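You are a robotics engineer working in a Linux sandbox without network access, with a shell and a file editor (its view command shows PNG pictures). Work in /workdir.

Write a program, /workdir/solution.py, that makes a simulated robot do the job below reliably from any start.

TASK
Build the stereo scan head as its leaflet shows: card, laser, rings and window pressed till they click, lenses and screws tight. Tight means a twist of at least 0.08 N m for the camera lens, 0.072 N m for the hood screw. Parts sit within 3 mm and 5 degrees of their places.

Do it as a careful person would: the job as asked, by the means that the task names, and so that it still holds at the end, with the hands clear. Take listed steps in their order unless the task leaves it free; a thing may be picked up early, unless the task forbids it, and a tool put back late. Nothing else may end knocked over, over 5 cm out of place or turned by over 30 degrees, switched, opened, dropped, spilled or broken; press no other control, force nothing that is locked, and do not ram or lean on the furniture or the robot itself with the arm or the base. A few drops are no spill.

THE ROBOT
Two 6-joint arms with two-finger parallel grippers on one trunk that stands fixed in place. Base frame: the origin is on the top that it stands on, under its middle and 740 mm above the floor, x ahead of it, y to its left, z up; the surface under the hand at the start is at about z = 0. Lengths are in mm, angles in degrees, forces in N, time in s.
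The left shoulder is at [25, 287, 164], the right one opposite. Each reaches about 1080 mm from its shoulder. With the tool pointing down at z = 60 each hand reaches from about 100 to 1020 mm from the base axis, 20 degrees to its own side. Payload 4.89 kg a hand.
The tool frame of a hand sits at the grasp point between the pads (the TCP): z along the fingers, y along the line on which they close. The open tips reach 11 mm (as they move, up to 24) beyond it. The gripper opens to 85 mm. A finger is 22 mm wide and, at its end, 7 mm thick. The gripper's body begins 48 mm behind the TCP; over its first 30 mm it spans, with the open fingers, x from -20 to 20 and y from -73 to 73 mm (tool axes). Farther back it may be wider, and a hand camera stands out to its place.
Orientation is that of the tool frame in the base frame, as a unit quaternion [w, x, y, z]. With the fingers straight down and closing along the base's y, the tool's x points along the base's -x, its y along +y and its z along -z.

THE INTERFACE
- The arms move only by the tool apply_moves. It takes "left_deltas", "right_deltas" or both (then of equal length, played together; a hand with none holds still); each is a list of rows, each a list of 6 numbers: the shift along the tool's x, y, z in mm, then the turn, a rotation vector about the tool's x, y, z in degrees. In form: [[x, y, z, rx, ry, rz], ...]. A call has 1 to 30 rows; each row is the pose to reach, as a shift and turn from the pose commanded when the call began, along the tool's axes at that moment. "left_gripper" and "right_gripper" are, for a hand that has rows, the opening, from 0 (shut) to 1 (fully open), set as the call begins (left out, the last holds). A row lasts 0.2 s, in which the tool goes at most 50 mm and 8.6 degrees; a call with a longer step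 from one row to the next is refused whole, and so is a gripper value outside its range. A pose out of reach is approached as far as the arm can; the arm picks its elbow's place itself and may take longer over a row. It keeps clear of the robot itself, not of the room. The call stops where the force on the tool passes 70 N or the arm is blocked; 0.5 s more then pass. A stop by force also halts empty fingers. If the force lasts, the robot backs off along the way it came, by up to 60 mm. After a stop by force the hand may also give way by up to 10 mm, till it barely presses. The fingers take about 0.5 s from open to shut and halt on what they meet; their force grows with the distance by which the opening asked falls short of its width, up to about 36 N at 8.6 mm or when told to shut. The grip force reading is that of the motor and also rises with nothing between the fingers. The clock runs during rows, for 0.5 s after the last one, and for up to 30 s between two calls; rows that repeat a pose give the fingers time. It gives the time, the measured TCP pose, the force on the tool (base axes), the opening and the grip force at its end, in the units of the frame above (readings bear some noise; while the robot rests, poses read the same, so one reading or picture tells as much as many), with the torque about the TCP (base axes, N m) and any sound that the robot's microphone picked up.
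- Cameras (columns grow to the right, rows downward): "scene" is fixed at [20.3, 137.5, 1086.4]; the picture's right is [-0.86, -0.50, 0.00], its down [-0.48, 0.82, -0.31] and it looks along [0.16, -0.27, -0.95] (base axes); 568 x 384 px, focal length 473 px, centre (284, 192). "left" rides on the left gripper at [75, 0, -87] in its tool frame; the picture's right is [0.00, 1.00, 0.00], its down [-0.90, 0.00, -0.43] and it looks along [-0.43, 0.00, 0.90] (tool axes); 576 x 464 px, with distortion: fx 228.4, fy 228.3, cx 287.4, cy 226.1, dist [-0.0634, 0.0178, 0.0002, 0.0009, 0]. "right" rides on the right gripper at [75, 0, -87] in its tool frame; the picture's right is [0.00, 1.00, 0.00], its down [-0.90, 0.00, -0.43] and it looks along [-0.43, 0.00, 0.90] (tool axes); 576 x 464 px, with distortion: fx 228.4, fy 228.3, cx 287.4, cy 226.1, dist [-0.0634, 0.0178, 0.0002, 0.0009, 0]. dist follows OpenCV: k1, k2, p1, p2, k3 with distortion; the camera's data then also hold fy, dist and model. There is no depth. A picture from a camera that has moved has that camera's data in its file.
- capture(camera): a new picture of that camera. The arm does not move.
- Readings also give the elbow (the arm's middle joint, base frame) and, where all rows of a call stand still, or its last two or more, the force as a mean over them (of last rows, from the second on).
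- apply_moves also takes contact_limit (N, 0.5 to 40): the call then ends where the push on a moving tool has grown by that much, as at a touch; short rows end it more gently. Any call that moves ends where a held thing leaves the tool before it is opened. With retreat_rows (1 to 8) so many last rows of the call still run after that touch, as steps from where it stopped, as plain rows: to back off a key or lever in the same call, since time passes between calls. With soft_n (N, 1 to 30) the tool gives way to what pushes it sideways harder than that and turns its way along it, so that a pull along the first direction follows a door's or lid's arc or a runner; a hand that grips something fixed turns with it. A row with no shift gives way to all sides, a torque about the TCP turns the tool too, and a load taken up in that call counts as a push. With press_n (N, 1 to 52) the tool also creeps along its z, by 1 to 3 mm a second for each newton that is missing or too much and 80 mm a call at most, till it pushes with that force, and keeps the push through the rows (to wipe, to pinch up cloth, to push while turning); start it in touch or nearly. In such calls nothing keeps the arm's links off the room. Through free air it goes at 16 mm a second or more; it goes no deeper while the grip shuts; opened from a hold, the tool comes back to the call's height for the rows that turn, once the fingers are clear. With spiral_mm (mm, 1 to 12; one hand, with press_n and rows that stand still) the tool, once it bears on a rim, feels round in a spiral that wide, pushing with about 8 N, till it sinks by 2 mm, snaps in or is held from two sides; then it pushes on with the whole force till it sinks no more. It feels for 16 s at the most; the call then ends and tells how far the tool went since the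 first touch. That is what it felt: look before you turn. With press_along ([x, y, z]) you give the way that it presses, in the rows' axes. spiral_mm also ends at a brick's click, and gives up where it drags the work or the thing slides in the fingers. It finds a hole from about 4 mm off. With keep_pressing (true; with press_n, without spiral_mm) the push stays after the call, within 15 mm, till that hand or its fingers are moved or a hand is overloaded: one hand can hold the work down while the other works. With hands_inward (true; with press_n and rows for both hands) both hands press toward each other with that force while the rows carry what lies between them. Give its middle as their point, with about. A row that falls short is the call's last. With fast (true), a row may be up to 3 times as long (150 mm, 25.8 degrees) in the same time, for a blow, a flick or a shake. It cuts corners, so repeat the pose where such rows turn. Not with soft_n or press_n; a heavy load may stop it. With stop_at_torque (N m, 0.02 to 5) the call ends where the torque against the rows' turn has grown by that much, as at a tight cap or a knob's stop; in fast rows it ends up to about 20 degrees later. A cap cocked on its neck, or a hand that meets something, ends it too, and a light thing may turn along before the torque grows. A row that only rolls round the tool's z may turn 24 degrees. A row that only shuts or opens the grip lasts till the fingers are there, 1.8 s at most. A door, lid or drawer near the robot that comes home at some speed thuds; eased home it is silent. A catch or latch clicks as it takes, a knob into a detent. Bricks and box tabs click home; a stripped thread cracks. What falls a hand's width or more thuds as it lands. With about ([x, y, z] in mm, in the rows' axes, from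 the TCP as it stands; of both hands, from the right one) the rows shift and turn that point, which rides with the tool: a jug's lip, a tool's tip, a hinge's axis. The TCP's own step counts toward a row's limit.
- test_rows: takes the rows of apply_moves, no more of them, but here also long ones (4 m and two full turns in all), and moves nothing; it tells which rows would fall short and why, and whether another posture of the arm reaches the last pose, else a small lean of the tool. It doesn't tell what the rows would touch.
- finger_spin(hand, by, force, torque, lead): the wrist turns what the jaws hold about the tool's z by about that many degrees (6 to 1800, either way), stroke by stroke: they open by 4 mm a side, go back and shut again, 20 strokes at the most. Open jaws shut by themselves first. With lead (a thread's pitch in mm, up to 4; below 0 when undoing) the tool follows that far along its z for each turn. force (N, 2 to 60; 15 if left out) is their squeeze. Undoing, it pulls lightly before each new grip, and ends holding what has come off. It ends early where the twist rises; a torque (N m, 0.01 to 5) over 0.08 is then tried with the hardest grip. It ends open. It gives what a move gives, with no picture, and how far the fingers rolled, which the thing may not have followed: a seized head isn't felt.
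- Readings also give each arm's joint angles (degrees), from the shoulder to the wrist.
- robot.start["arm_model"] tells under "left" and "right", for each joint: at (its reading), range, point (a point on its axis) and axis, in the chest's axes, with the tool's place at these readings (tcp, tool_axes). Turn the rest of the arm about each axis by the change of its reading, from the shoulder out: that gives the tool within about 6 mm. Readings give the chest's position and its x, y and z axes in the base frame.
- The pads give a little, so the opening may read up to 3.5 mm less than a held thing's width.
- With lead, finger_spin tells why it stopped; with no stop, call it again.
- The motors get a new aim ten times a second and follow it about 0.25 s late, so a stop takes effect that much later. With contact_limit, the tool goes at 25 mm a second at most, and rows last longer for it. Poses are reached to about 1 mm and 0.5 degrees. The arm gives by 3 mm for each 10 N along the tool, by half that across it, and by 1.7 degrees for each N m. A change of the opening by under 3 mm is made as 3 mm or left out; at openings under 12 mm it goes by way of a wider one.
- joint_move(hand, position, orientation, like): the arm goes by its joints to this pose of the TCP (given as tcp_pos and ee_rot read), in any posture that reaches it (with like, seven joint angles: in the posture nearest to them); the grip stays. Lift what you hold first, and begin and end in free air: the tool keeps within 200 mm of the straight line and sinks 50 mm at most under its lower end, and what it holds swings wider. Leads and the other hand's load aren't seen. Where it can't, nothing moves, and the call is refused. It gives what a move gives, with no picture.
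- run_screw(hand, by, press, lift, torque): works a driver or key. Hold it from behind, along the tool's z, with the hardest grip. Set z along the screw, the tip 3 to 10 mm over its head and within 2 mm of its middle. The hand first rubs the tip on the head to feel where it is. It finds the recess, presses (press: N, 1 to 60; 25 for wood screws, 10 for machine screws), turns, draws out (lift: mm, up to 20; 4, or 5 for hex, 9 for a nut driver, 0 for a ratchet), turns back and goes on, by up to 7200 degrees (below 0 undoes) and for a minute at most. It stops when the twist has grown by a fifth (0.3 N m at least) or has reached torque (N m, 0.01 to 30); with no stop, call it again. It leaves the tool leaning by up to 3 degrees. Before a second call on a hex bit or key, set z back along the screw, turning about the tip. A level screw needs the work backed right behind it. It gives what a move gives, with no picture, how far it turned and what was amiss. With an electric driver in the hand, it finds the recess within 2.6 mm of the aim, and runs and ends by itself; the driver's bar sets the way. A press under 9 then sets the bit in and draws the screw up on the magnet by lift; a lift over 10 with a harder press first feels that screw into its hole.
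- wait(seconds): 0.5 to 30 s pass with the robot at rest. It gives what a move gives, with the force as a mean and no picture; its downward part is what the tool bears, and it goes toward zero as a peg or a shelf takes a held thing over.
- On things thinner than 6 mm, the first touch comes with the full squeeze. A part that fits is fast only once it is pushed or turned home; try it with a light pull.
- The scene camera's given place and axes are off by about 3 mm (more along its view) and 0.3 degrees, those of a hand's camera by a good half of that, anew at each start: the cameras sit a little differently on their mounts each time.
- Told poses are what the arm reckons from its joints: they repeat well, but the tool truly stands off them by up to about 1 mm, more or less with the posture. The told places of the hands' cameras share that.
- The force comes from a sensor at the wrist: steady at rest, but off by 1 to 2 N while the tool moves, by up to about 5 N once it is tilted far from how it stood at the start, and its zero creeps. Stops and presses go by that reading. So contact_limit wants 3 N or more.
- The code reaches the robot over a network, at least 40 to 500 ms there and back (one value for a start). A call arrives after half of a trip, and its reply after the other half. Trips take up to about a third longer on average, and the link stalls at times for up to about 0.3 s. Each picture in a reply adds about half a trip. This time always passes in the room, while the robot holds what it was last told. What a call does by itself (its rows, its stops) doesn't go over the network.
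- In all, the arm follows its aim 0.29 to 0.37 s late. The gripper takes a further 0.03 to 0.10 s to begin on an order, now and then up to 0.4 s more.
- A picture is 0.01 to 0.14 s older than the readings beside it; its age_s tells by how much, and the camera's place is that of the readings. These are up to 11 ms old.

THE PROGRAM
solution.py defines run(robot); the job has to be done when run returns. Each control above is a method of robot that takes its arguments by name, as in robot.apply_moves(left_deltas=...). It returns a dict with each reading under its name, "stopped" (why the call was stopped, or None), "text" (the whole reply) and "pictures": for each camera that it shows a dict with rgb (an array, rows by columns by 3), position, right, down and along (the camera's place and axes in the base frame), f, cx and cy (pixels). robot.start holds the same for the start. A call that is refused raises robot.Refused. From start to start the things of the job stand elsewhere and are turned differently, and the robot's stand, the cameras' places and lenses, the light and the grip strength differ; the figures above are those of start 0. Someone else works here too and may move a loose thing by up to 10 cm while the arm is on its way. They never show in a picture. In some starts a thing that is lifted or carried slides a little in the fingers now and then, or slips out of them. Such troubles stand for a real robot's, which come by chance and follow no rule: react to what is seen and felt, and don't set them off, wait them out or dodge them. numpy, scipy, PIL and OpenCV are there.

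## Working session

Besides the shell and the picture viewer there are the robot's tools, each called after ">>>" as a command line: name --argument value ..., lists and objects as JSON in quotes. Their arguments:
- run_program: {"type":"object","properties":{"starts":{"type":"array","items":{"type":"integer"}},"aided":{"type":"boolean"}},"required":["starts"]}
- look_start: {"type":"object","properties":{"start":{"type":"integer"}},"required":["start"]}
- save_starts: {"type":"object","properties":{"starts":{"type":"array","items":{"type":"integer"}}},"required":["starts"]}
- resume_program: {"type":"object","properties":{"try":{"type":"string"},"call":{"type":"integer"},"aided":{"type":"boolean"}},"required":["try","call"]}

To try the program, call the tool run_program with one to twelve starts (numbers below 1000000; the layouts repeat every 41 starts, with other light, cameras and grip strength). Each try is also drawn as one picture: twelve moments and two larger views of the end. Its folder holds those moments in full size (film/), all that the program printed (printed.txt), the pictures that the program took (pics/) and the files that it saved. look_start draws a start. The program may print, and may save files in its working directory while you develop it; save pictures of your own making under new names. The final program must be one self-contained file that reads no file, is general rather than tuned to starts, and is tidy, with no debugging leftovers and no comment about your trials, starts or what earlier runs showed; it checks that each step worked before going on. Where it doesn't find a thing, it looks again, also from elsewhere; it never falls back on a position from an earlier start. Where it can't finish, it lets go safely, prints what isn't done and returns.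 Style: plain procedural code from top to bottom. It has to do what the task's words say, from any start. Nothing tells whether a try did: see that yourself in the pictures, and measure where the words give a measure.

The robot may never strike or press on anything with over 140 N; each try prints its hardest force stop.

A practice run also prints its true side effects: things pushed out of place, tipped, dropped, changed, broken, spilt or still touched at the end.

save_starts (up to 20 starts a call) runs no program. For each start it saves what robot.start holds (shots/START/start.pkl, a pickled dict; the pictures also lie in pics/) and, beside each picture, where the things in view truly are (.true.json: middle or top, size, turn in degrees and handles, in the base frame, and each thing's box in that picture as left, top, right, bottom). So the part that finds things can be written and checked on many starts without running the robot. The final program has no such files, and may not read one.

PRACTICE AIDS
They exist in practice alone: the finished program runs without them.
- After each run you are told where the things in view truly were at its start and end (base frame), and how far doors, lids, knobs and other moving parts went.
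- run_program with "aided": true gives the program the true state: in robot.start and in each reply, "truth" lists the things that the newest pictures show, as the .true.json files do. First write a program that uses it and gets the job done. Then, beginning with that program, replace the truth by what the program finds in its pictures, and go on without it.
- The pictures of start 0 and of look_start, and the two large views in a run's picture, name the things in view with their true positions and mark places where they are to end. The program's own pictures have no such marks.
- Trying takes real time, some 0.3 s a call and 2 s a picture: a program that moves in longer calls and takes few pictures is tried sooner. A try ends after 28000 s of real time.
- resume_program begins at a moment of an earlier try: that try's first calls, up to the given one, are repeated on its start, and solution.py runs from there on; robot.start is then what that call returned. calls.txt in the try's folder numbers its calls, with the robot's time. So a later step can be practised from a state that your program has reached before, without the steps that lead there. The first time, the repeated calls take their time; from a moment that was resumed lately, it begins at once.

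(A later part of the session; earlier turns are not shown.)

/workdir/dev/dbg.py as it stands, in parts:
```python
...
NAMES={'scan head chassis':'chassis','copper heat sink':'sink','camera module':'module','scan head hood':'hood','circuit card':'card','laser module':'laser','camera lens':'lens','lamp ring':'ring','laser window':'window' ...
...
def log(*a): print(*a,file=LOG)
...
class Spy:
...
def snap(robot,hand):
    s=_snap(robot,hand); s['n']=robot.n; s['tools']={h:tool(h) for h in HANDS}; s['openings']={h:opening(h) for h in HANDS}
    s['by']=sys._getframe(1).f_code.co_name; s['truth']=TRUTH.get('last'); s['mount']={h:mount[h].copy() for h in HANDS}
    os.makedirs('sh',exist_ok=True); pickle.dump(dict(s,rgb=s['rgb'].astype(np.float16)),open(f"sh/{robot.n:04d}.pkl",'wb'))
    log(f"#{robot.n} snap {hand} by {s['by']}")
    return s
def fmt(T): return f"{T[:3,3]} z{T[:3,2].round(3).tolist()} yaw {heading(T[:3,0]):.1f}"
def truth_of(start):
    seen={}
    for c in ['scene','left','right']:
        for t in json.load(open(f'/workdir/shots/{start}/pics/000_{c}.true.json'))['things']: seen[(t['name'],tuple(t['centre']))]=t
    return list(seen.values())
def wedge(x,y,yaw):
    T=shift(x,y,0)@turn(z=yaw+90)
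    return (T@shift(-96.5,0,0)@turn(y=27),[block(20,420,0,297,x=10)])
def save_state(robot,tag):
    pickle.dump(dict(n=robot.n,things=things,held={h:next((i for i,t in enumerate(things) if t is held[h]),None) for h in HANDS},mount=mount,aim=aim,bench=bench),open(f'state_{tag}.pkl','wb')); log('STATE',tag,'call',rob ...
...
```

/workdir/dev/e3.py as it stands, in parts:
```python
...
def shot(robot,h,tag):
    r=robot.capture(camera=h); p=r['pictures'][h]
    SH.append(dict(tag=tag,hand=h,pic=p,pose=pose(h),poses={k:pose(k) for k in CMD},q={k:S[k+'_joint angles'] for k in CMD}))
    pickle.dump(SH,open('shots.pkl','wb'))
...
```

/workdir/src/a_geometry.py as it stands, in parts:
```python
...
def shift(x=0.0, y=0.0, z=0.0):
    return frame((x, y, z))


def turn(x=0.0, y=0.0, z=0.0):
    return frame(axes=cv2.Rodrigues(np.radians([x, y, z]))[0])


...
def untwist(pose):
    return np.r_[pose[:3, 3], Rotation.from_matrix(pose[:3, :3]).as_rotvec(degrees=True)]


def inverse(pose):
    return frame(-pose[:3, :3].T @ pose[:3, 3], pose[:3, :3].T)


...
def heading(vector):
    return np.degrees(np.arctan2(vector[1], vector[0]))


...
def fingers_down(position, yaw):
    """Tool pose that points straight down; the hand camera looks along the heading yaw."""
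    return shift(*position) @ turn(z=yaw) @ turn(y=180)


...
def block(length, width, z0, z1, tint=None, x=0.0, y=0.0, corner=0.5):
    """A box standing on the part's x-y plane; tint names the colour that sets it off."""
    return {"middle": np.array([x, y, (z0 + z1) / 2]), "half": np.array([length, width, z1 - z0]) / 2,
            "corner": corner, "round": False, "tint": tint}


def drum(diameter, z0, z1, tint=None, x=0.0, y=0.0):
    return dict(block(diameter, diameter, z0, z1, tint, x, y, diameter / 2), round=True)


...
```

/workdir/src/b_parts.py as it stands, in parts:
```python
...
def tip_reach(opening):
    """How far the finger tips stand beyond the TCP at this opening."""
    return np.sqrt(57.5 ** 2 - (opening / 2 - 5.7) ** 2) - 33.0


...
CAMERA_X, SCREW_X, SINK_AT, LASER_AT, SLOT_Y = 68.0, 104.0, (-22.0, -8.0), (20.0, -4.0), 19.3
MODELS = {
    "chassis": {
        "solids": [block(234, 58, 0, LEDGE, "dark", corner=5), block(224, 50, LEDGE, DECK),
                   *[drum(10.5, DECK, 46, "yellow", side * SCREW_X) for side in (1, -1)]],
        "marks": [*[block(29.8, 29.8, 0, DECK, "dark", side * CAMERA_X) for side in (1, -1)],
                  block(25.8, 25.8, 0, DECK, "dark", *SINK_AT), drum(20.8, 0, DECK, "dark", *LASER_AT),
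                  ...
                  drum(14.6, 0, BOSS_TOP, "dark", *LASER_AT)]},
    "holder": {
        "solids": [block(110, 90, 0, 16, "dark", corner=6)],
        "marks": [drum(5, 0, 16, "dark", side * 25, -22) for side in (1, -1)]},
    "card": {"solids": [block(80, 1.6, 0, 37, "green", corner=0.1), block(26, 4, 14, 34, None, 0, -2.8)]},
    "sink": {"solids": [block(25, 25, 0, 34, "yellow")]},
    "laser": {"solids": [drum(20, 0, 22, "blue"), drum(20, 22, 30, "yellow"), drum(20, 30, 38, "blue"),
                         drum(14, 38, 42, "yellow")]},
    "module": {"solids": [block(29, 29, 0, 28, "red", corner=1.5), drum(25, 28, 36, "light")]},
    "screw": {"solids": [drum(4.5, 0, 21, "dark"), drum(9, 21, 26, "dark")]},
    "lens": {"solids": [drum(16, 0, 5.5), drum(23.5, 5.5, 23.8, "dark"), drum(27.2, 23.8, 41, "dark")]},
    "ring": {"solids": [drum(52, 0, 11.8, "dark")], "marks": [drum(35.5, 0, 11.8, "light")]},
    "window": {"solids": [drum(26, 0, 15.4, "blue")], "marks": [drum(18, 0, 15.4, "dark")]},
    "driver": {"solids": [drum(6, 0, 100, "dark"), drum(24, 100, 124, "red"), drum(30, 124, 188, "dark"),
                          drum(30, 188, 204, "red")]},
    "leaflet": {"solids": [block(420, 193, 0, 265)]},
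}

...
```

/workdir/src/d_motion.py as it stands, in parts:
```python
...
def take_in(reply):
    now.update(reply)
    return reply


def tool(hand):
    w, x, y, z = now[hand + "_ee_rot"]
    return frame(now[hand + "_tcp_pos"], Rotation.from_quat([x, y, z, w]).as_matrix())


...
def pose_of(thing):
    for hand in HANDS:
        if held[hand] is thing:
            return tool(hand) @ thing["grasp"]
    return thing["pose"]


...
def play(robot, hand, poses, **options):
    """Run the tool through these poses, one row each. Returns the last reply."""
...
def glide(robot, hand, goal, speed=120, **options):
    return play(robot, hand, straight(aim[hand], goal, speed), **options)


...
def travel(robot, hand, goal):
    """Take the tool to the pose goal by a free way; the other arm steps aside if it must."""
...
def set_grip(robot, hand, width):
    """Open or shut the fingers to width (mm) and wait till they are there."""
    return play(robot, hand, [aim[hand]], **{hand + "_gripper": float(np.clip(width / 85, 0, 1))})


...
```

View /workdir/v/a.png

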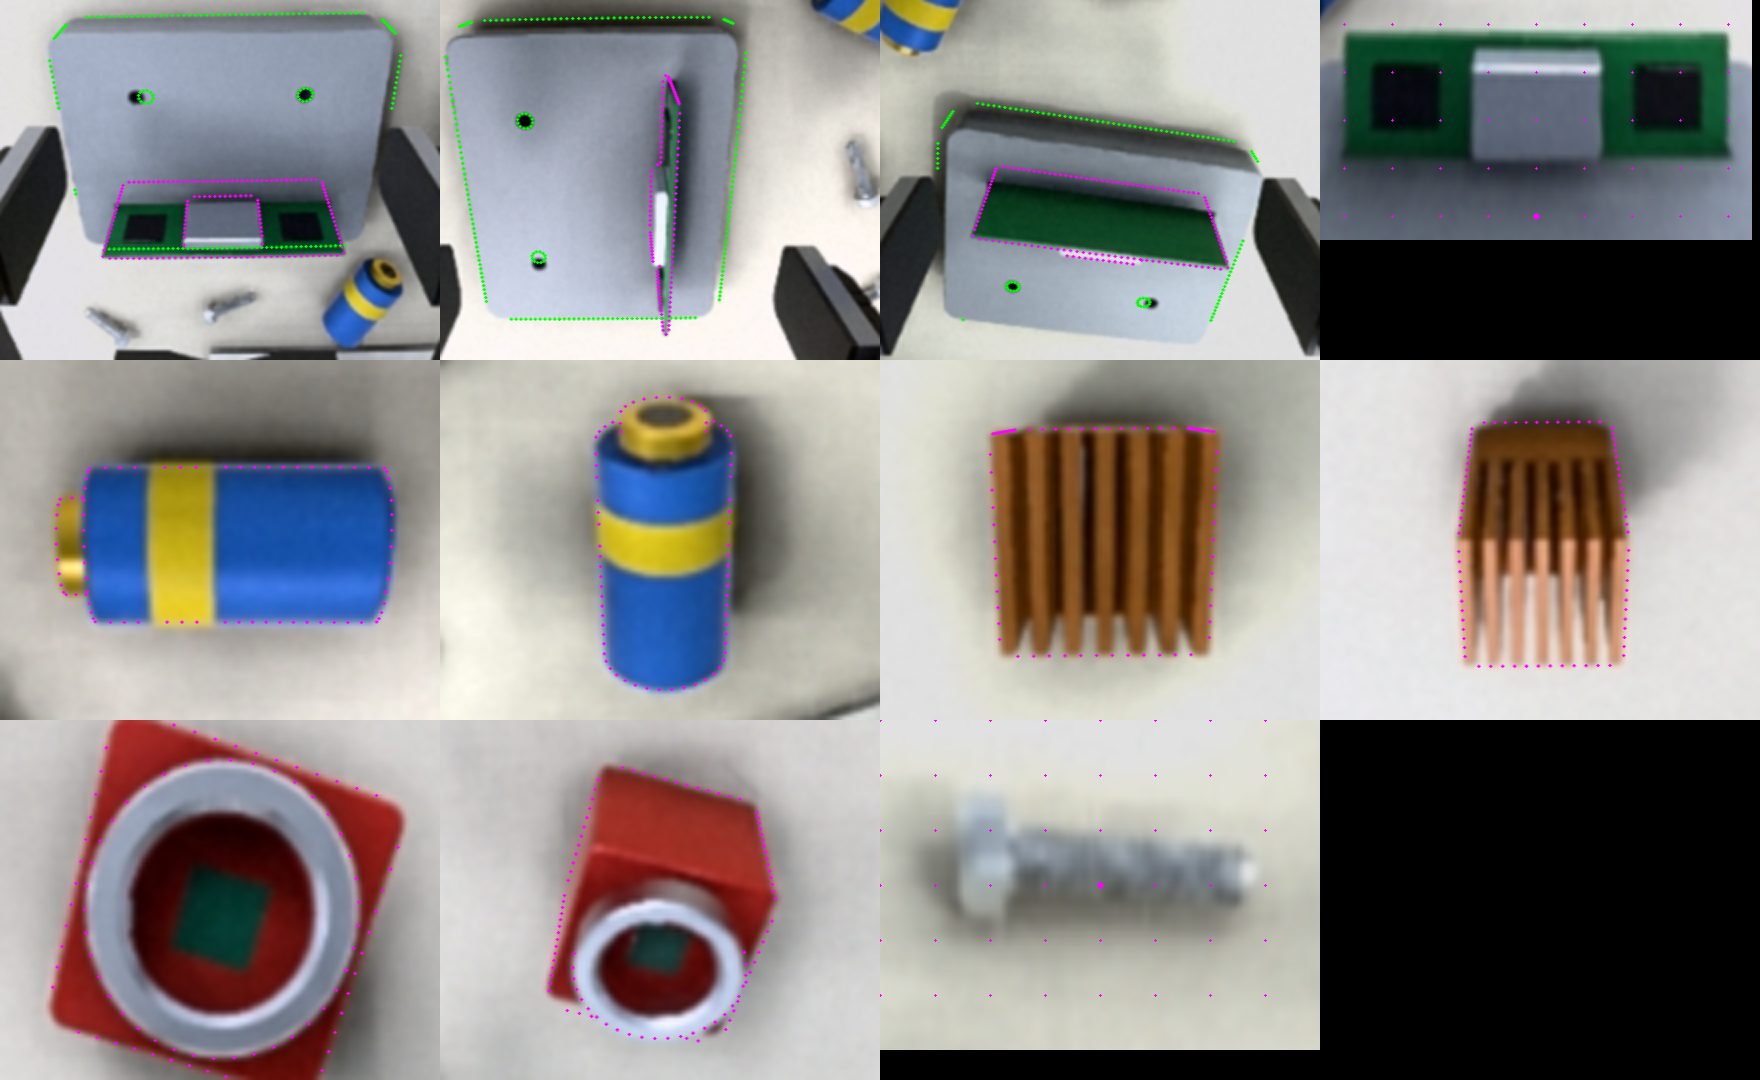

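View /workdir/v/b.png

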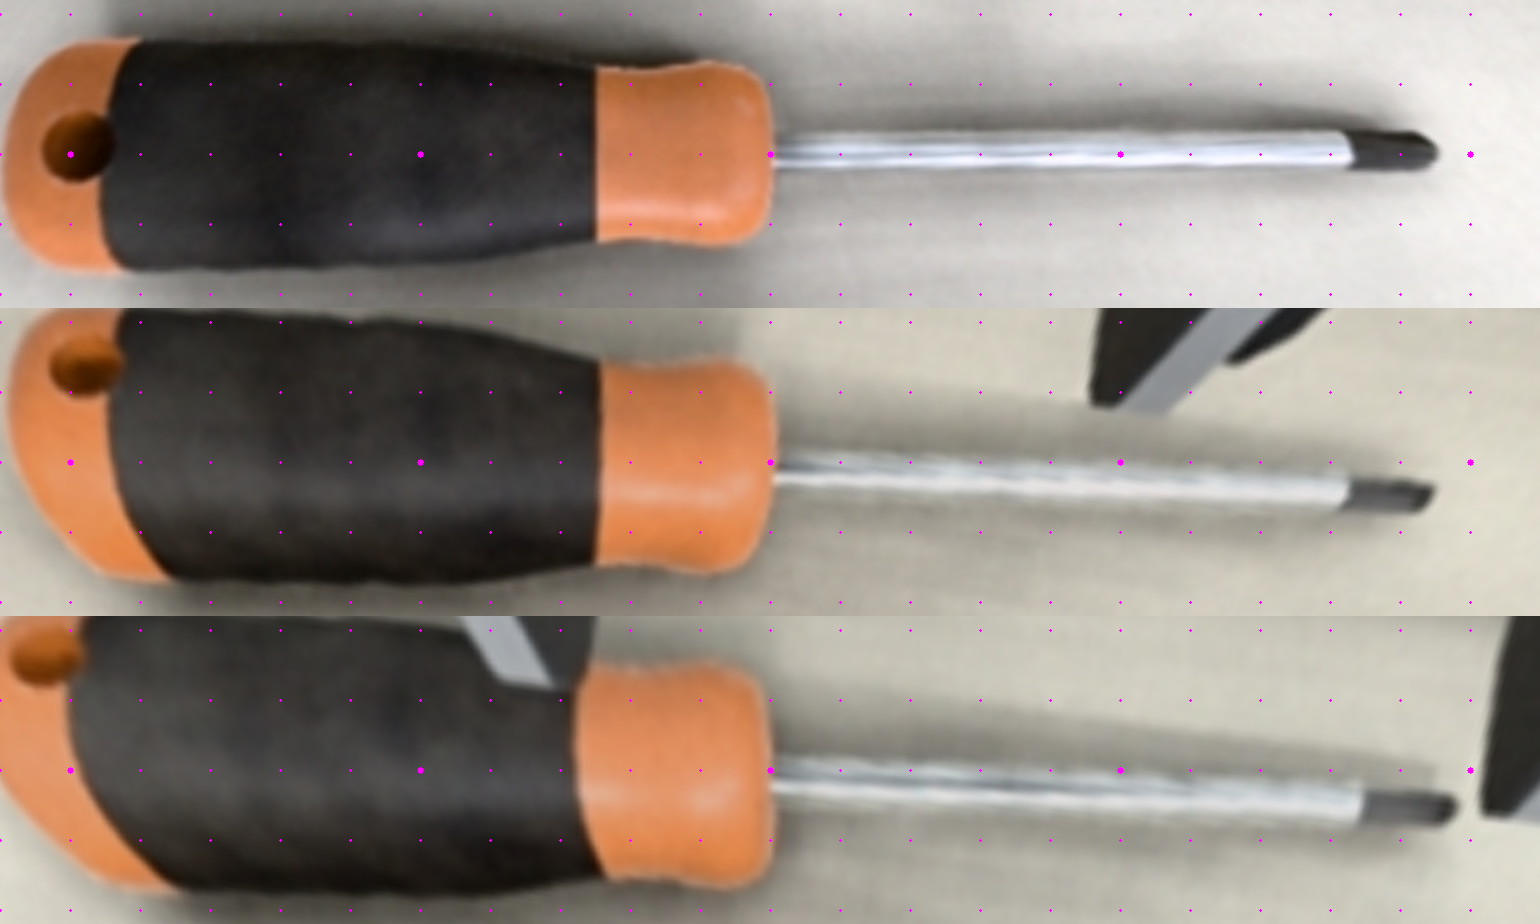

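```bash
cd /workdir
python3 - <<'EOF'
import re
p='/workdir/src/b_parts.py'; s=open(p).read()
a=s.index('    "holder": {'); b=s.index('    "leaflet"')
s=s[:a]+'''    "holder": {
        "solids": [block(110, 90, 0, 16, "dark", corner=7)],
        "marks": [drum(5, 0, 16, "dark", side * 28, -22) for side in (1, -1)]},
    "card": {"solids": [block(79.5, 1.6, 0, 37.4, "green", corner=0.1), block(25.8, 4, 12.5, 34.5, "light", 0, -2.8)]},
    "sink": {"solids": [block(25, 25, 0, 34.2, "red", corner=0.2)],
             "marks": [block(1.9, 25, 0, 34.2, "dark", 3.83 * (i - 2.5), corner=0.1) for i in range(6)]},
    "laser": {"solids": [drum(19.8, 0, 22, "blue"), drum(20.2, 22, 30, "yellow"), drum(19.8, 30, 38, "blue"),
                         drum(12.2, 38, 41.8, "yellow")]},
    "module": {"solids": [block(28.6, 28.6, 0, 30.5, "red", corner=2), drum(25.3, 30.5, 35.5, "light")]},
    "screw": {"solids": [drum(5, 0, 22, "dark"), drum(9, 22, 26, "dark")]},
    "lens": {"solids": [drum(16, 0, 5.5), drum(23.5, 5.5, 23.8, "dark"), drum(27.2, 23.8, 41, "dark")]},
    "ring": {"solids": [drum(52, 0, 11.8, "dark")], "marks": [drum(35.5, 0, 11.8, "light")]},
    "window": {"solids": [drum(26, 0, 15.4, "blue")], "marks": [drum(18, 0, 15.4, "dark")]},
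    "driver": {"solids": [drum(5.5, 0, 12, "dark"), drum(5.5, 12, 95), drum(25, 95, 120, "red"),
                          drum(31, 120, 189, "dark"), drum(31, 189, 204, "red")]},
'''+s[b:]
open(p,'w').write(s)
EOF
cat > dev/x1.py <<'EOF'
GR={'card':(17,5.6,-2.0),'sink':(16,25,0),'module':(14,29,0),'hood':(18,58,0),'ring':(1.5,52,0),'window':(3,26,0),'laser':(26,20,0),'lens':(27,27,0),'screw':(19,9,0)}
def top_grasp(kind,yaw):
    tip,w,off=GR[kind]
    return shift(0,off,tip+tip_reach(w))@turn(z=yaw)@turn(y=180)
def T_(kind,i=0): return [t for t in things if t['kind']==kind][i]
def screens(*skip): return [(pose_of(t),MODELS[t['kind']]['solids']) for t in things if not any(t is s for s in skip) and t['kind']!='leaflet']
def refit(t,shots,slack=(3,3,0,0,0,4),reaches=(8,5,3,2)):
    T,sh,n=fit(MODELS[t['kind']],t['pose'],shots,slack,reaches=reaches,screens=screens(t))
    log('  refit',t['kind'],'moved',untwist(inverse(t['pose'])@T),round(sh,2),n,fmt(T)); t['pose']=T
def inhand(h,shot,slack=(2,0.3,1,0.5,3,1)):
    t=held[h]; T,sh,n=fit(MODELS[t['kind']],shot['tool']@t['grasp'],[shot],slack,pivot=shot['tool']@shift(z=15),reaches=(6,4,2,2))
    g=inverse(shot['tool'])@T; log('  inhand',t['kind'],untwist(g@inverse(t['grasp'])),g[:3,3],round(sh,2),n); return g
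def pick(robot,h,t,yaw):
    w=GR[t['kind']][1]; G=top_grasp(t['kind'],yaw)
    set_grip(robot,h,w+16)
    travel(robot,h,shift(z=45)@t['pose']@G); refit(t,[snap(robot,h)],(3,3,0,0,0,4 if t['kind'] not in('ring','window') else 0))
    glide(robot,h,t['pose']@G); set_grip(robot,h,0)
    g=inverse(tool(h))@t['pose']; log('  grasp err',untwist(g@G)); g2=inverse(G); g2[[0,2],3]=g[[0,2],3]
    t['grasp']=g2; t['state']='held'; held[h]=t
    glide(robot,h,shift(z=55)@aim[h],80); inhand(h,snap(robot,h))
def insert(robot,h,place,depth,force=0,base='chassis',off=(0,0)):
    t=held[h]; C=T_(base); G=inverse(t['grasp'])
    travel(robot,h,shift(z=depth+35)@C['pose']@place@G); s=snap(robot,h); inhand(h,s); refit(C,[s],(2,2,0,0,0,2),(4,3,2))
    goal=C['pose']@shift(*off)@place@G
    glide(robot,h,shift(z=depth+12)@goal); glide(robot,h,shift(z=depth+2)@goal,25); log('  err',tool(h)[:3,3]-goal[:3,3]); snap(robot,h)
    r=glide(robot,h,shift(z=-1)@goal,10,contact_limit=4); log('  err',tool(h)[:3,3]-goal[:3,3]); snap(robot,h)
    if tool(h)[2,3]-goal[2,3]>depth-2:
        r=play(robot,h,[aim[h]]*3,press_n=max(force,10),spiral_mm=3); aim[h]=tool(h); log('  err',tool(h)[:3,3]-goal[:3,3])
    elif force:
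        r=play(robot,h,[aim[h]]*10,press_n=force); aim[h]=tool(h); log('  err',tool(h)[:3,3]-goal[:3,3])
    take_in(robot.wait(seconds=0.5)); snap(robot,h)
    set_grip(robot,h,GR[t['kind']][1]+6); held[h]=None; t['state']='fitted'; t['pose']=C['pose']@place
    glide(robot,h,shift(z=50)@aim[h]); s=snap(robot,h); refit(C,[s],(2,2,0,0,0,2),(4,3,2)); t['pose']=C['pose']@place; refit(t,[s],(.3,.3,3,0,0,1))
def setup(robot,start):
    take_in(robot.start)
    for h in HANDS: aim[h]=tool(h)
    for t in truth_of(start):
        k=NAMES.get(t['name']); x,y,z=t['centre']
        if t['name']=='scan head leaflet': bench['fixtures']=[wedge(x,y,t['yaw'])]
        if not k: continue
        if k=='driver': P=shift(x,y,15)@turn(z=t['yaw'])@turn(y=-87)@shift(z=-95)
        elif t['tilt']>45:
            L={'laser':42,'lens':41,'screw':26}[k]; P=shift(x,y,z)@turn(z=t['yaw']+(0 if k=='laser' else 180))@turn(y=t['tilt'])@shift(z=-L/2)
        else: P=shift(x,y,t['foot_top_z'][0])@turn(z=t['yaw']+(90 if k=='sink' else 0))
        things.append(dict(kind=k,state='loose',pose=P))
    if not any(t['kind']=='holder' for t in things): things.append(dict(kind='holder',state='loose',pose=T_('card')['pose']@shift(0,-22,-4)))
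def calib(robot,h):
    C=T_('chassis'); shots=[]
    for yaw,back,z in [(0,60,70),(90,0,80),(-90,0,80),(-170 if h=='left' else 170,0,80)]:
        travel(robot,h,fingers_down((*C['pose'][:2,3],z),yaw)@shift(x=-back)); shots.append(snap(robot,h))
    C['pose'],sh,n=fit(MODELS['chassis'],C['pose'],shots,[3,3,0,0,0,2],reaches=(10,7,4,3,2,2),calibrate=True); log('calib',h,sh,fmt(C['pose']),untwist(mount[h]))
EOF
cat > solution.py <<'EOF'
exec(open('/workdir/dev/dbg.py').read()); exec(open('/workdir/dev/x1.py').read())
def run(robot):
    robot=Spy(robot); setup(robot,8)
    calib(robot,'left'); calib(robot,'right'); save_state(robot,'cal')
    pick(robot,'right',T_('card'),0); insert(robot,'right',shift(0,SLOT_Y,6),8,25)
    pick(robot,'left',T_('sink'),90); insert(robot,'left',shift(*SINK_AT,6)@turn(z=180),8)
    save_state(robot,'sink')
    for i in (0,1):
        t=T_('module',i); t['pose']=t['pose']@turn(z=-90*round((heading(t['pose'][:3,0])+60)/90))
        pick(robot,'left',t,0); insert(robot,'left',shift(CAMERA_X*(2*i-1),0,6),8,off=(0.8*i,0.8*i))
    save_state(robot,'mod')
EOF
```

```text
(no output)
```

>>> run_program --starts '[8]'

```text
start 8: the program ran to its end; ended at 182 s after 105 calls; force stops 0; side effects: none; picture: runs/007_start8/film.png
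truly, at the start (base frame, mm): scan head chassis middle [320.0, -96.0, 23.0], turned -91.0 degrees; copper heat sink middle [88.0, -236.0, 17.0], turned 144.0 degrees; camera module middle [248.0, 71.0, 18.0], turned -16.0 degrees; camera module middle [191.0, -19.0, 18.0], turned 64.0 degrees; scan head hood middle [405.0, -100.0, 25.0], turned -87.0 degrees; circuit card middle [435.0, -304.0, 22.0], turned -89.0 degrees; laser module middle [500.0, -240.0, 10.0], turned 157.0 degrees; camera lens middle [279.0, -256.0, 13.0], turned 112.0 degrees; camera lens middle [116.0, -101.0, 13.0], turned -50.0 degrees; hood screw middle [526.0, -360.0, 3.0], turned -134.0 degrees; lamp ring middle [535.0, 195.0, 6.0], turned -47.0 degrees; hood screw middle [511.0, -300.0, 3.0], turned -179.0 degrees; lamp ring middle [128.0, 69.0, 6.0], turned 146.0 degrees; laser window middle [246.0, -193.0, 8.0], turned -149.0 degrees; scan head leaflet middle [642.0, -100.0, 133.0], turned -90.0 degrees; cross screwdriver middle [496.0, -64.0, 15.0], turned -82.0 degrees
truly, at the end (base frame, mm): scan head chassis middle [321.0, -96.0, 23.0], turned -91.0 degrees; copper heat sink middle [314.0, -74.0, 23.0], turned -1.0 degrees; camera module middle [323.0, -28.0, 24.0], turned -91.0 degrees; camera module middle [320.0, -164.0, 24.0], turned -1.0 degrees; scan head hood middle [405.0, -100.0, 25.0], turned -87.0 degrees; circuit card middle [338.0, -96.0, 24.0], turned -91.0 degrees; laser module middle [500.0, -240.0, 10.0], turned 157.0 degrees; camera lens middle [279.0, -256.0, 13.0], turned 112.0 degrees; camera lens middle [116.0, -101.0, 13.0], turned -50.0 degrees; lamp ring middle [535.0, 195.0, 6.0], turned -47.0 degrees; hood screw middle [511.0, -300.0, 3.0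], turned -179.0 degrees; lamp ring middle [128.0, 69.0, 6.0], turned 146.0 degrees; laser window middle [246.0, -193.0, 8.0], turned -149.0 degrees; card and screw holder middle [411.0, -304.0, 8.0], turned -89.0 degrees; cross screwdriver middle [496.0, -64.0, 15.0], turned -82.0 degrees; scan head leaflet middle [642.0, -100.0, 133.0], turned -90.0 degrees
```

```bash
cd /workdir && ls -la . src dev runs && cat src/a_geometry.py src/b_parts.py
```

```text
.:
total 44
drwxr-xr-x  9 agent agent 4096 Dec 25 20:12 .
drwxr-xr-x 22 root  root  4096 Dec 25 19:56 ..
drwxr-xr-x  2 agent agent 4096 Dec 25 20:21 dev
drwxr-xr-x  2 agent agent 4096 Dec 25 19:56 pics
drwxr-xr-x  8 agent agent 4096 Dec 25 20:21 runs
drwxr-xr-x 22 agent agent 4096 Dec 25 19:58 shots
-rw-r--r--  1 agent agent  656 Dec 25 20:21 solution.py
drwxr-xr-x  2 agent agent 4096 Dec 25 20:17 src
drwxr-xr-x  3 agent agent 4096 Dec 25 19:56 start0
drwxr-xr-x  2 agent agent 4096 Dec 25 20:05 v

dev:
total 68
drwxr-xr-x 2 agent agent 4096 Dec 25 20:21 .
drwxr-xr-x 9 agent agent 4096 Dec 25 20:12 ..
-rw-r--r-- 1 agent agent 2416 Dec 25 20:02 base0.py
-rw-r--r-- 1 agent agent 2996 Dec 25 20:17 dbg.py
-rw-r--r-- 1 agent agent  710 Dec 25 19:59 e1.py
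-rw-r--r-- 1 agent agent 2174 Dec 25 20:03 e2.py
-rw-r--r-- 1 agent agent 2535 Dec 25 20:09 e3.py
-rw-r--r-- 1 agent agent 2498 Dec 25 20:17 lib.py
-rw-r--r-- 1 agent agent 3127 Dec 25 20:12 m1.py
-rw-r--r-- 1 agent agent 2358 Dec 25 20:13 m2.py
-rw-r--r-- 1 agent agent  606 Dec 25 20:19 m3.py
-rw-r--r-- 1 agent agent 2291 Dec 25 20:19 m4.py
-rw-r--r-- 1 agent agent  457 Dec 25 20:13 m8.pkl
-rw-r--r-- 1 agent agent  457 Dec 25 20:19 m8b.pkl
-rw-r--r-- 1 agent agent  291 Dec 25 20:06 t.py
-rw-r--r-- 1 agent agent 1663 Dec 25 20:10 vw.py
-rw-r--r-- 1 agent agent 3871 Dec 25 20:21 x1.py

runs:
total 32
drwxr-xr-x 8 agent agent 4096 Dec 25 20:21 .
drwxr-xr-x 9 agent agent 4096 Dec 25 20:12 ..
drwxr-xr-x 4 agent agent 4096 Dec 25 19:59 002_start0
drwxr-xr-x 3 agent agent 4096 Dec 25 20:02 003_start8
drwxr-xr-x 4 agent agent 4096 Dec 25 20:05 004_start8
drwxr-xr-x 4 agent agent 4096 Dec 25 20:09 005_start8
drwxr-xr-x 5 agent agent 4096 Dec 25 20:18 006_start8
drwxr-xr-x 5 agent agent 4096 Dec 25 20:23 007_start8

src:
total 48
drwxr-xr-x 2 agent agent  4096 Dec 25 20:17 .
drwxr-xr-x 9 agent agent  4096 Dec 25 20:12 ..
-rw-r--r-- 1 agent agent  6475 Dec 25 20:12 a_geometry.py
-rw-r--r-- 1 agent agent  5097 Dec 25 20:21 b_parts.py
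-rw-r--r-- 1 agent agent  7595 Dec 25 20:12 c_vision.py
-rw-r--r-- 1 agent agent 13451 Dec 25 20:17 d_motion.py
import itertools

import cv2
import numpy as np
from scipy.spatial.transform import Rotation

HANDS = ("left", "right")
OTHER = {"left": "right", "right": "left"}
UP = np.array([0.0, 0.0, 1.0])


class Trouble(Exception):
    """A step did not work out."""


# ---------------------------------------------------------------- frames (4 x 4, mm and degrees)

def frame(position=(0, 0, 0), axes=np.eye(3)):
    result = np.eye(4)
    result[:3, :3] = axes
    result[:3, 3] = position
    return result


def shift(x=0.0, y=0.0, z=0.0):
    return frame((x, y, z))


def turn(x=0.0, y=0.0, z=0.0):
    return frame(axes=cv2.Rodrigues(np.radians([x, y, z]))[0])


def twist(six):
    return shift(*six[:3]) @ turn(*six[3:])


def untwist(pose):
    return np.r_[pose[:3, 3], Rotation.from_matrix(pose[:3, :3]).as_rotvec(degrees=True)]


def inverse(pose):
    return frame(-pose[:3, :3].T @ pose[:3, 3], pose[:3, :3].T)


def carry(pose, points):
    return np.asarray(points, float) @ pose[:3, :3].T + pose[:3, 3]


def unit(vector):
    return vector / np.maximum(np.linalg.norm(vector, axis=-1, keepdims=True), 1e-9)


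def heading(vector):
    return np.degrees(np.arctan2(vector[1], vector[0]))


def angle_between(a, b):
    return np.degrees(np.arccos(np.clip(unit(a) @ unit(b), -1, 1)))


def fingers_down(position, yaw):
    """Tool pose that points straight down; the hand camera looks along the heading yaw."""
    return shift(*position) @ turn(z=yaw) @ turn(y=180)


# ---------------------------------------------------------------- shapes

def block(length, width, z0, z1, tint=None, x=0.0, y=0.0, corner=0.5):
    """A box standing on the part's x-y plane; tint names the colour that sets it off."""
    return {"middle": np.array([x, y, (z0 + z1) / 2]), "half": np.array([length, width, z1 - z0]) / 2,
            "corner": corner, "round": False, "tint": tint}


def drum(diameter, z0, z1, tint=None, x=0.0, y=0.0):
    return dict(block(diameter, diameter, z0, z1, tint, x, y, diameter / 2), round=True)


def distance_to(solid, points):
    """Distance of points (in the solid's part frame) from the solid; below zero inside it."""
    offset = np.abs(points - solid["middle"])
    if solid["round"]:
        offset = np.stack([np.hypot(offset[..., 0], offset[..., 1]), offset[..., 2]], -1) - solid["half"][1:]
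    else:
        offset = offset - solid["half"]
    return np.linalg.norm(np.maximum(offset, 0), axis=-1) + np.minimum(offset.max(-1), 0)


def ray_span(solid, eye, points, shrink=0.15):
    """Where the rays from eye (0) through points (1) enter and leave the solid."""
    start, way, half = eye - solid["middle"], points - eye, solid["half"] - shrink
    way = np.where(np.abs(way) < 1e-9, 1e-9, way)
    a, b = (-half - start) / way, (half - start) / way
    enter, leave = np.minimum(a, b).max(1), np.maximum(a, b).min(1)
    if solid["round"]:
        square = (way[:, :2] ** 2).sum(1)
        nearest = -(way[:, :2] @ start[:2]) / square
        depth = nearest ** 2 - (start[:2] @ start[:2] - half[0] ** 2) / square
        root = np.sqrt(np.maximum(depth, 0))
        enter, leave = np.maximum(enter, nearest - root), np.minimum(leave, nearest + root)
    return enter, leave


def perimeter(solid, spacing):
    """Points round the solid's cross-section, with their outward normals."""
    corner = solid["corner"]
    core = solid["half"][:2] - corner
    count = max(int(np.ceil(corner * np.pi / 2 / spacing)), 3) if solid["round"] else 0
    points, normals = [], []
    for quarter, signs in enumerate([(1, 1), (-1, 1), (-1, -1), (1, -1)]):
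        for angle in (quarter + (np.arange(count) + 0.5) / max(count, 1)) * np.pi / 2:
            normals.append([np.cos(angle), np.sin(angle)])
            points.append(corner * np.array(normals[-1]))
        if not solid["round"]:
            normal = np.round([np.cos((quarter + 1) * np.pi / 2), np.sin((quarter + 1) * np.pi / 2)])
            first = core * signs + corner * normal
            last = 2 * (first @ normal) * normal - first
            steps = max(int(np.linalg.norm(last - first) / spacing), 1)
            for share in (np.arange(steps) + 1) / (steps + 1):
                normals.append(normal)
                points.append(first + share * (last - first))
    return np.array(points) + solid["middle"][:2], np.array(normals)


def outline(solid, eye, spacing):
    """Points on the solid's contour as seen from eye, with tangents and outward normals."""
    z0, z1 = solid["middle"][2] - solid["half"][2], solid["middle"][2] + solid["half"][2]
    flat, side = perimeter(solid, spacing)
    side = np.c_[side, np.zeros(len(side))]
    facing = ((eye[:2] - flat) * side[:, :2]).sum(1) > 0
    points, tangents, normals = [], [], []
    for z, cap in ((z0, -UP), (z1, UP)):
        on = facing != ((eye[2] - z) * cap[2] > 0)
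        points.append(np.c_[flat[on], np.full(on.sum(), z)])
        tangents.append(np.cross(UP, side[on]))
        normals.append(side[on] + cap)
    core = solid["half"][:2] - solid["corner"]
    pivots = solid["middle"][:2] + core * np.array([(1, 1), (-1, 1), (-1, -1), (1, -1)])
    ways = pivots - eye[:2]
    reach = np.linalg.norm(ways, axis=1)
    if facing.any() and reach.min() > solid["corner"]:
        ahead = unit(solid["middle"][:2] - eye[:2])
        angles = np.arctan2(ahead[0] * ways[:, 1] - ahead[1] * ways[:, 0], ways @ ahead)
        steps = max(int((z1 - z0) / spacing), 1)
        heights = z0 + (z1 - z0) * (np.arange(steps) + 1) / (steps + 1)
        for sign in (1, -1):
            graze = sign * angles + np.arcsin(solid["corner"] / reach)
            angle = np.arctan2(ahead[1], ahead[0]) + sign * (graze.max() + np.pi / 2)
            normal = np.array([np.cos(angle), np.sin(angle), 0])
            foot = pivots[graze.argmax()] + solid["corner"] * normal[:2]
            points.append(np.c_[np.tile(foot, (steps, 1)), heights])
            tangents.append(np.tile(UP, (steps, 1)))
            normals.append(np.tile(normal, (steps, 1)))
    return np.vstack(points), np.vstack(tangents), np.vstack(normals)


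def rim(solid, eye, spacing):
    """The edge of the solid's top face (a pocket's mouth, a print), where eye is above it."""
    z = solid["middle"][2] + solid["half"][2]
    flat, side = perimeter(solid, spacing)
    points, side = np.c_[flat, np.full(len(flat), z)], np.c_[side, np.zeros(len(side))]
    on = unit(eye - points)[:, 2] > 0.25
    return points[on], np.cross(UP, side[on]), side[on]


# ---------------------------------------------------------------- the gripper

def tip_reach(opening):
    """How far the finger tips stand beyond the TCP at this opening."""
    return np.sqrt(57.5 ** 2 - (opening / 2 - 5.7) ** 2) - 33.0


def gripper_solids(opening):
    tip, half = tip_reach(opening), opening / 2
    solids = [block(40, 80, -80, -46)]
    for side in (1, -1):
        solids += [block(22, 8, tip - 38, tip, y=side * (half + 4)),
                   block(22, 14, tip - 38, tip - 5, y=side * (half + 7)),
                   block(36, 34 + 0.3 * half, -80, tip - 40, y=side * (0.85 * half + 14))]
    return solids


def gripper_balls(opening):
    """The hand as balls (x, y, z, radius) in its tool frame."""
    tip, half = tip_reach(opening), opening / 2
    knuckle = np.array([58.0, -62 - 0.27 * opening])
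    joint = np.array([half + 20, tip - 48])
    balls = [(0, 0, -150, 40), (0, 0, -122, 40), (0, 0, -72, 26), (0, 24, -82, 24), (0, -24, -82, 24),
             (80, 0, -99, 21), (55, 0, -112, 12), (-45, 0, -112, 21), (-45, 0, -94, 21)]
    for side in (1, -1):
        for x in (-7.5, 0, 7.5):
            balls.append((x, side * (half + 3.7), tip - 3.7, 3.7))
        for x, back in itertools.product((-4.5, 4.5), (12, 22, 32)):
            balls.append((x, side * (half + 7.2), tip - back, 7.2))
        for x in (-8, 8):
            balls += [(x, side * (half + 8), tip - 47, 11), (x, side * (half / 2 + 10), tip / 2 - 58, 11)]
        for share in (0, 0.5, 1):
            y, z = joint + share * (knuckle - joint)
            balls.append((0, side * y, z, 12))
    return np.array(balls, float)


# ---------------------------------------------------------------- the things of the job
# A part's frame has its origin under its middle, and z up as it sits in the finished head.

DECK, LEDGE, HOOD_TOP, BOSS_TOP = 14.0, 6.0, 43.3, 49.2
CAMERA_X, SCREW_X, SINK_AT, LASER_AT, SLOT_Y = 68.0, 104.0, (-22.0, -8.0), (20.0, -4.0), 19.3

MODELS = {
    "chassis": {
        "solids": [block(234, 58, 0, LEDGE, "dark", corner=5), block(224, 50, LEDGE, DECK),
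                   *[drum(10.5, DECK, 46, "yellow", side * SCREW_X) for side in (1, -1)]],
        "marks": [*[block(29.8, 29.8, 0, DECK, "dark", side * CAMERA_X) for side in (1, -1)],
                  block(25.8, 25.8, 0, DECK, "dark", *SINK_AT), drum(20.8, 0, DECK, "dark", *LASER_AT),
                  block(80.8, 2.3, 0, DECK, "dark", 0, SLOT_Y),
                  *[drum(5, 0, 46, "dark", side * SCREW_X) for side in (1, -1)]]},
    "hood": {
        "solids": [block(234, 58, 0, HOOD_TOP, corner=2), drum(19.5, HOOD_TOP, BOSS_TOP, None, *LASER_AT),
                   *[drum(35, HOOD_TOP, BOSS_TOP, None, side * CAMERA_X) for side in (1, -1)]],
        "marks": [*[block(1.9, 24, 0, HOOD_TOP, "dark", -34 + 4.8 * i, -8, 0.1) for i in range(6)],
                  *[drum(5.4, 0, HOOD_TOP, "dark", side * SCREW_X) for side in (1, -1)],
                  *[drum(29.2, 0, BOSS_TOP, "dark", side * CAMERA_X) for side in (1, -1)],
                  drum(14.6, 0, BOSS_TOP, "dark", *LASER_AT)]},
    "holder": {
        "solids": [block(110, 90, 0, 16, "dark", corner=7)],
        "marks": [drum(5, 0, 16, "dark", side * 28, -22) for side in (1, -1)]},
    "card": {"solids": [block(79.5, 1.6, 0, 37.4, "green", corner=0.1), block(25.8, 4, 12.5, 34.5, "light", 0, -2.8)]},
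    "sink": {"solids": [block(25, 25, 0, 34.2, "red", corner=0.2)],
             "marks": [block(1.9, 25, 0, 34.2, "dark", 3.83 * (i - 2.5), corner=0.1) for i in range(6)]},
    "laser": {"solids": [drum(19.8, 0, 22, "blue"), drum(20.2, 22, 30, "yellow"), drum(19.8, 30, 38, "blue"),
                         drum(12.2, 38, 41.8, "yellow")]},
    "module": {"solids": [block(28.6, 28.6, 0, 30.5, "red", corner=2), drum(25.3, 30.5, 35.5, "light")]},
    "screw": {"solids": [drum(5, 0, 22, "dark"), drum(9, 22, 26, "dark")]},
    "lens": {"solids": [drum(16, 0, 5.5), drum(23.5, 5.5, 23.8, "dark"), drum(27.2, 23.8, 41, "dark")]},
    "ring": {"solids": [drum(52, 0, 11.8, "dark")], "marks": [drum(35.5, 0, 11.8, "light")]},
    "window": {"solids": [drum(26, 0, 15.4, "blue")], "marks": [drum(18, 0, 15.4, "dark")]},
    "driver": {"solids": [drum(5.5, 0, 12, "dark"), drum(5.5, 12, 95), drum(25, 95, 120, "red"),
                          drum(31, 120, 189, "dark"), drum(31, 189, 204, "red")]},
    "leaflet": {"solids": [block(420, 193, 0, 265)]},
}


def balls_of(model):
    """A carried thing as balls (x, y, z, radius) in its own frame."""
    balls = []
    for solid in model["solids"]:
        radius = min(solid["half"].min(), 8.0) if not solid["round"] else min(solid["half"].min(), 14.0)
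        room = solid["half"] - radius
        spots = [np.linspace(-r, r, int(np.ceil(2 * r / max(2 * radius, 14))) + 1) for r in room]
        for spot in itertools.product(*spots):
            across = np.hypot(spot[0], spot[1])
            scale = min(1.0, room[0] / across) if solid["round"] and across else 1.0
            balls.append([*(solid["middle"] + np.array(spot) * (scale, scale, 1)), radius])
    return np.array(balls)
```

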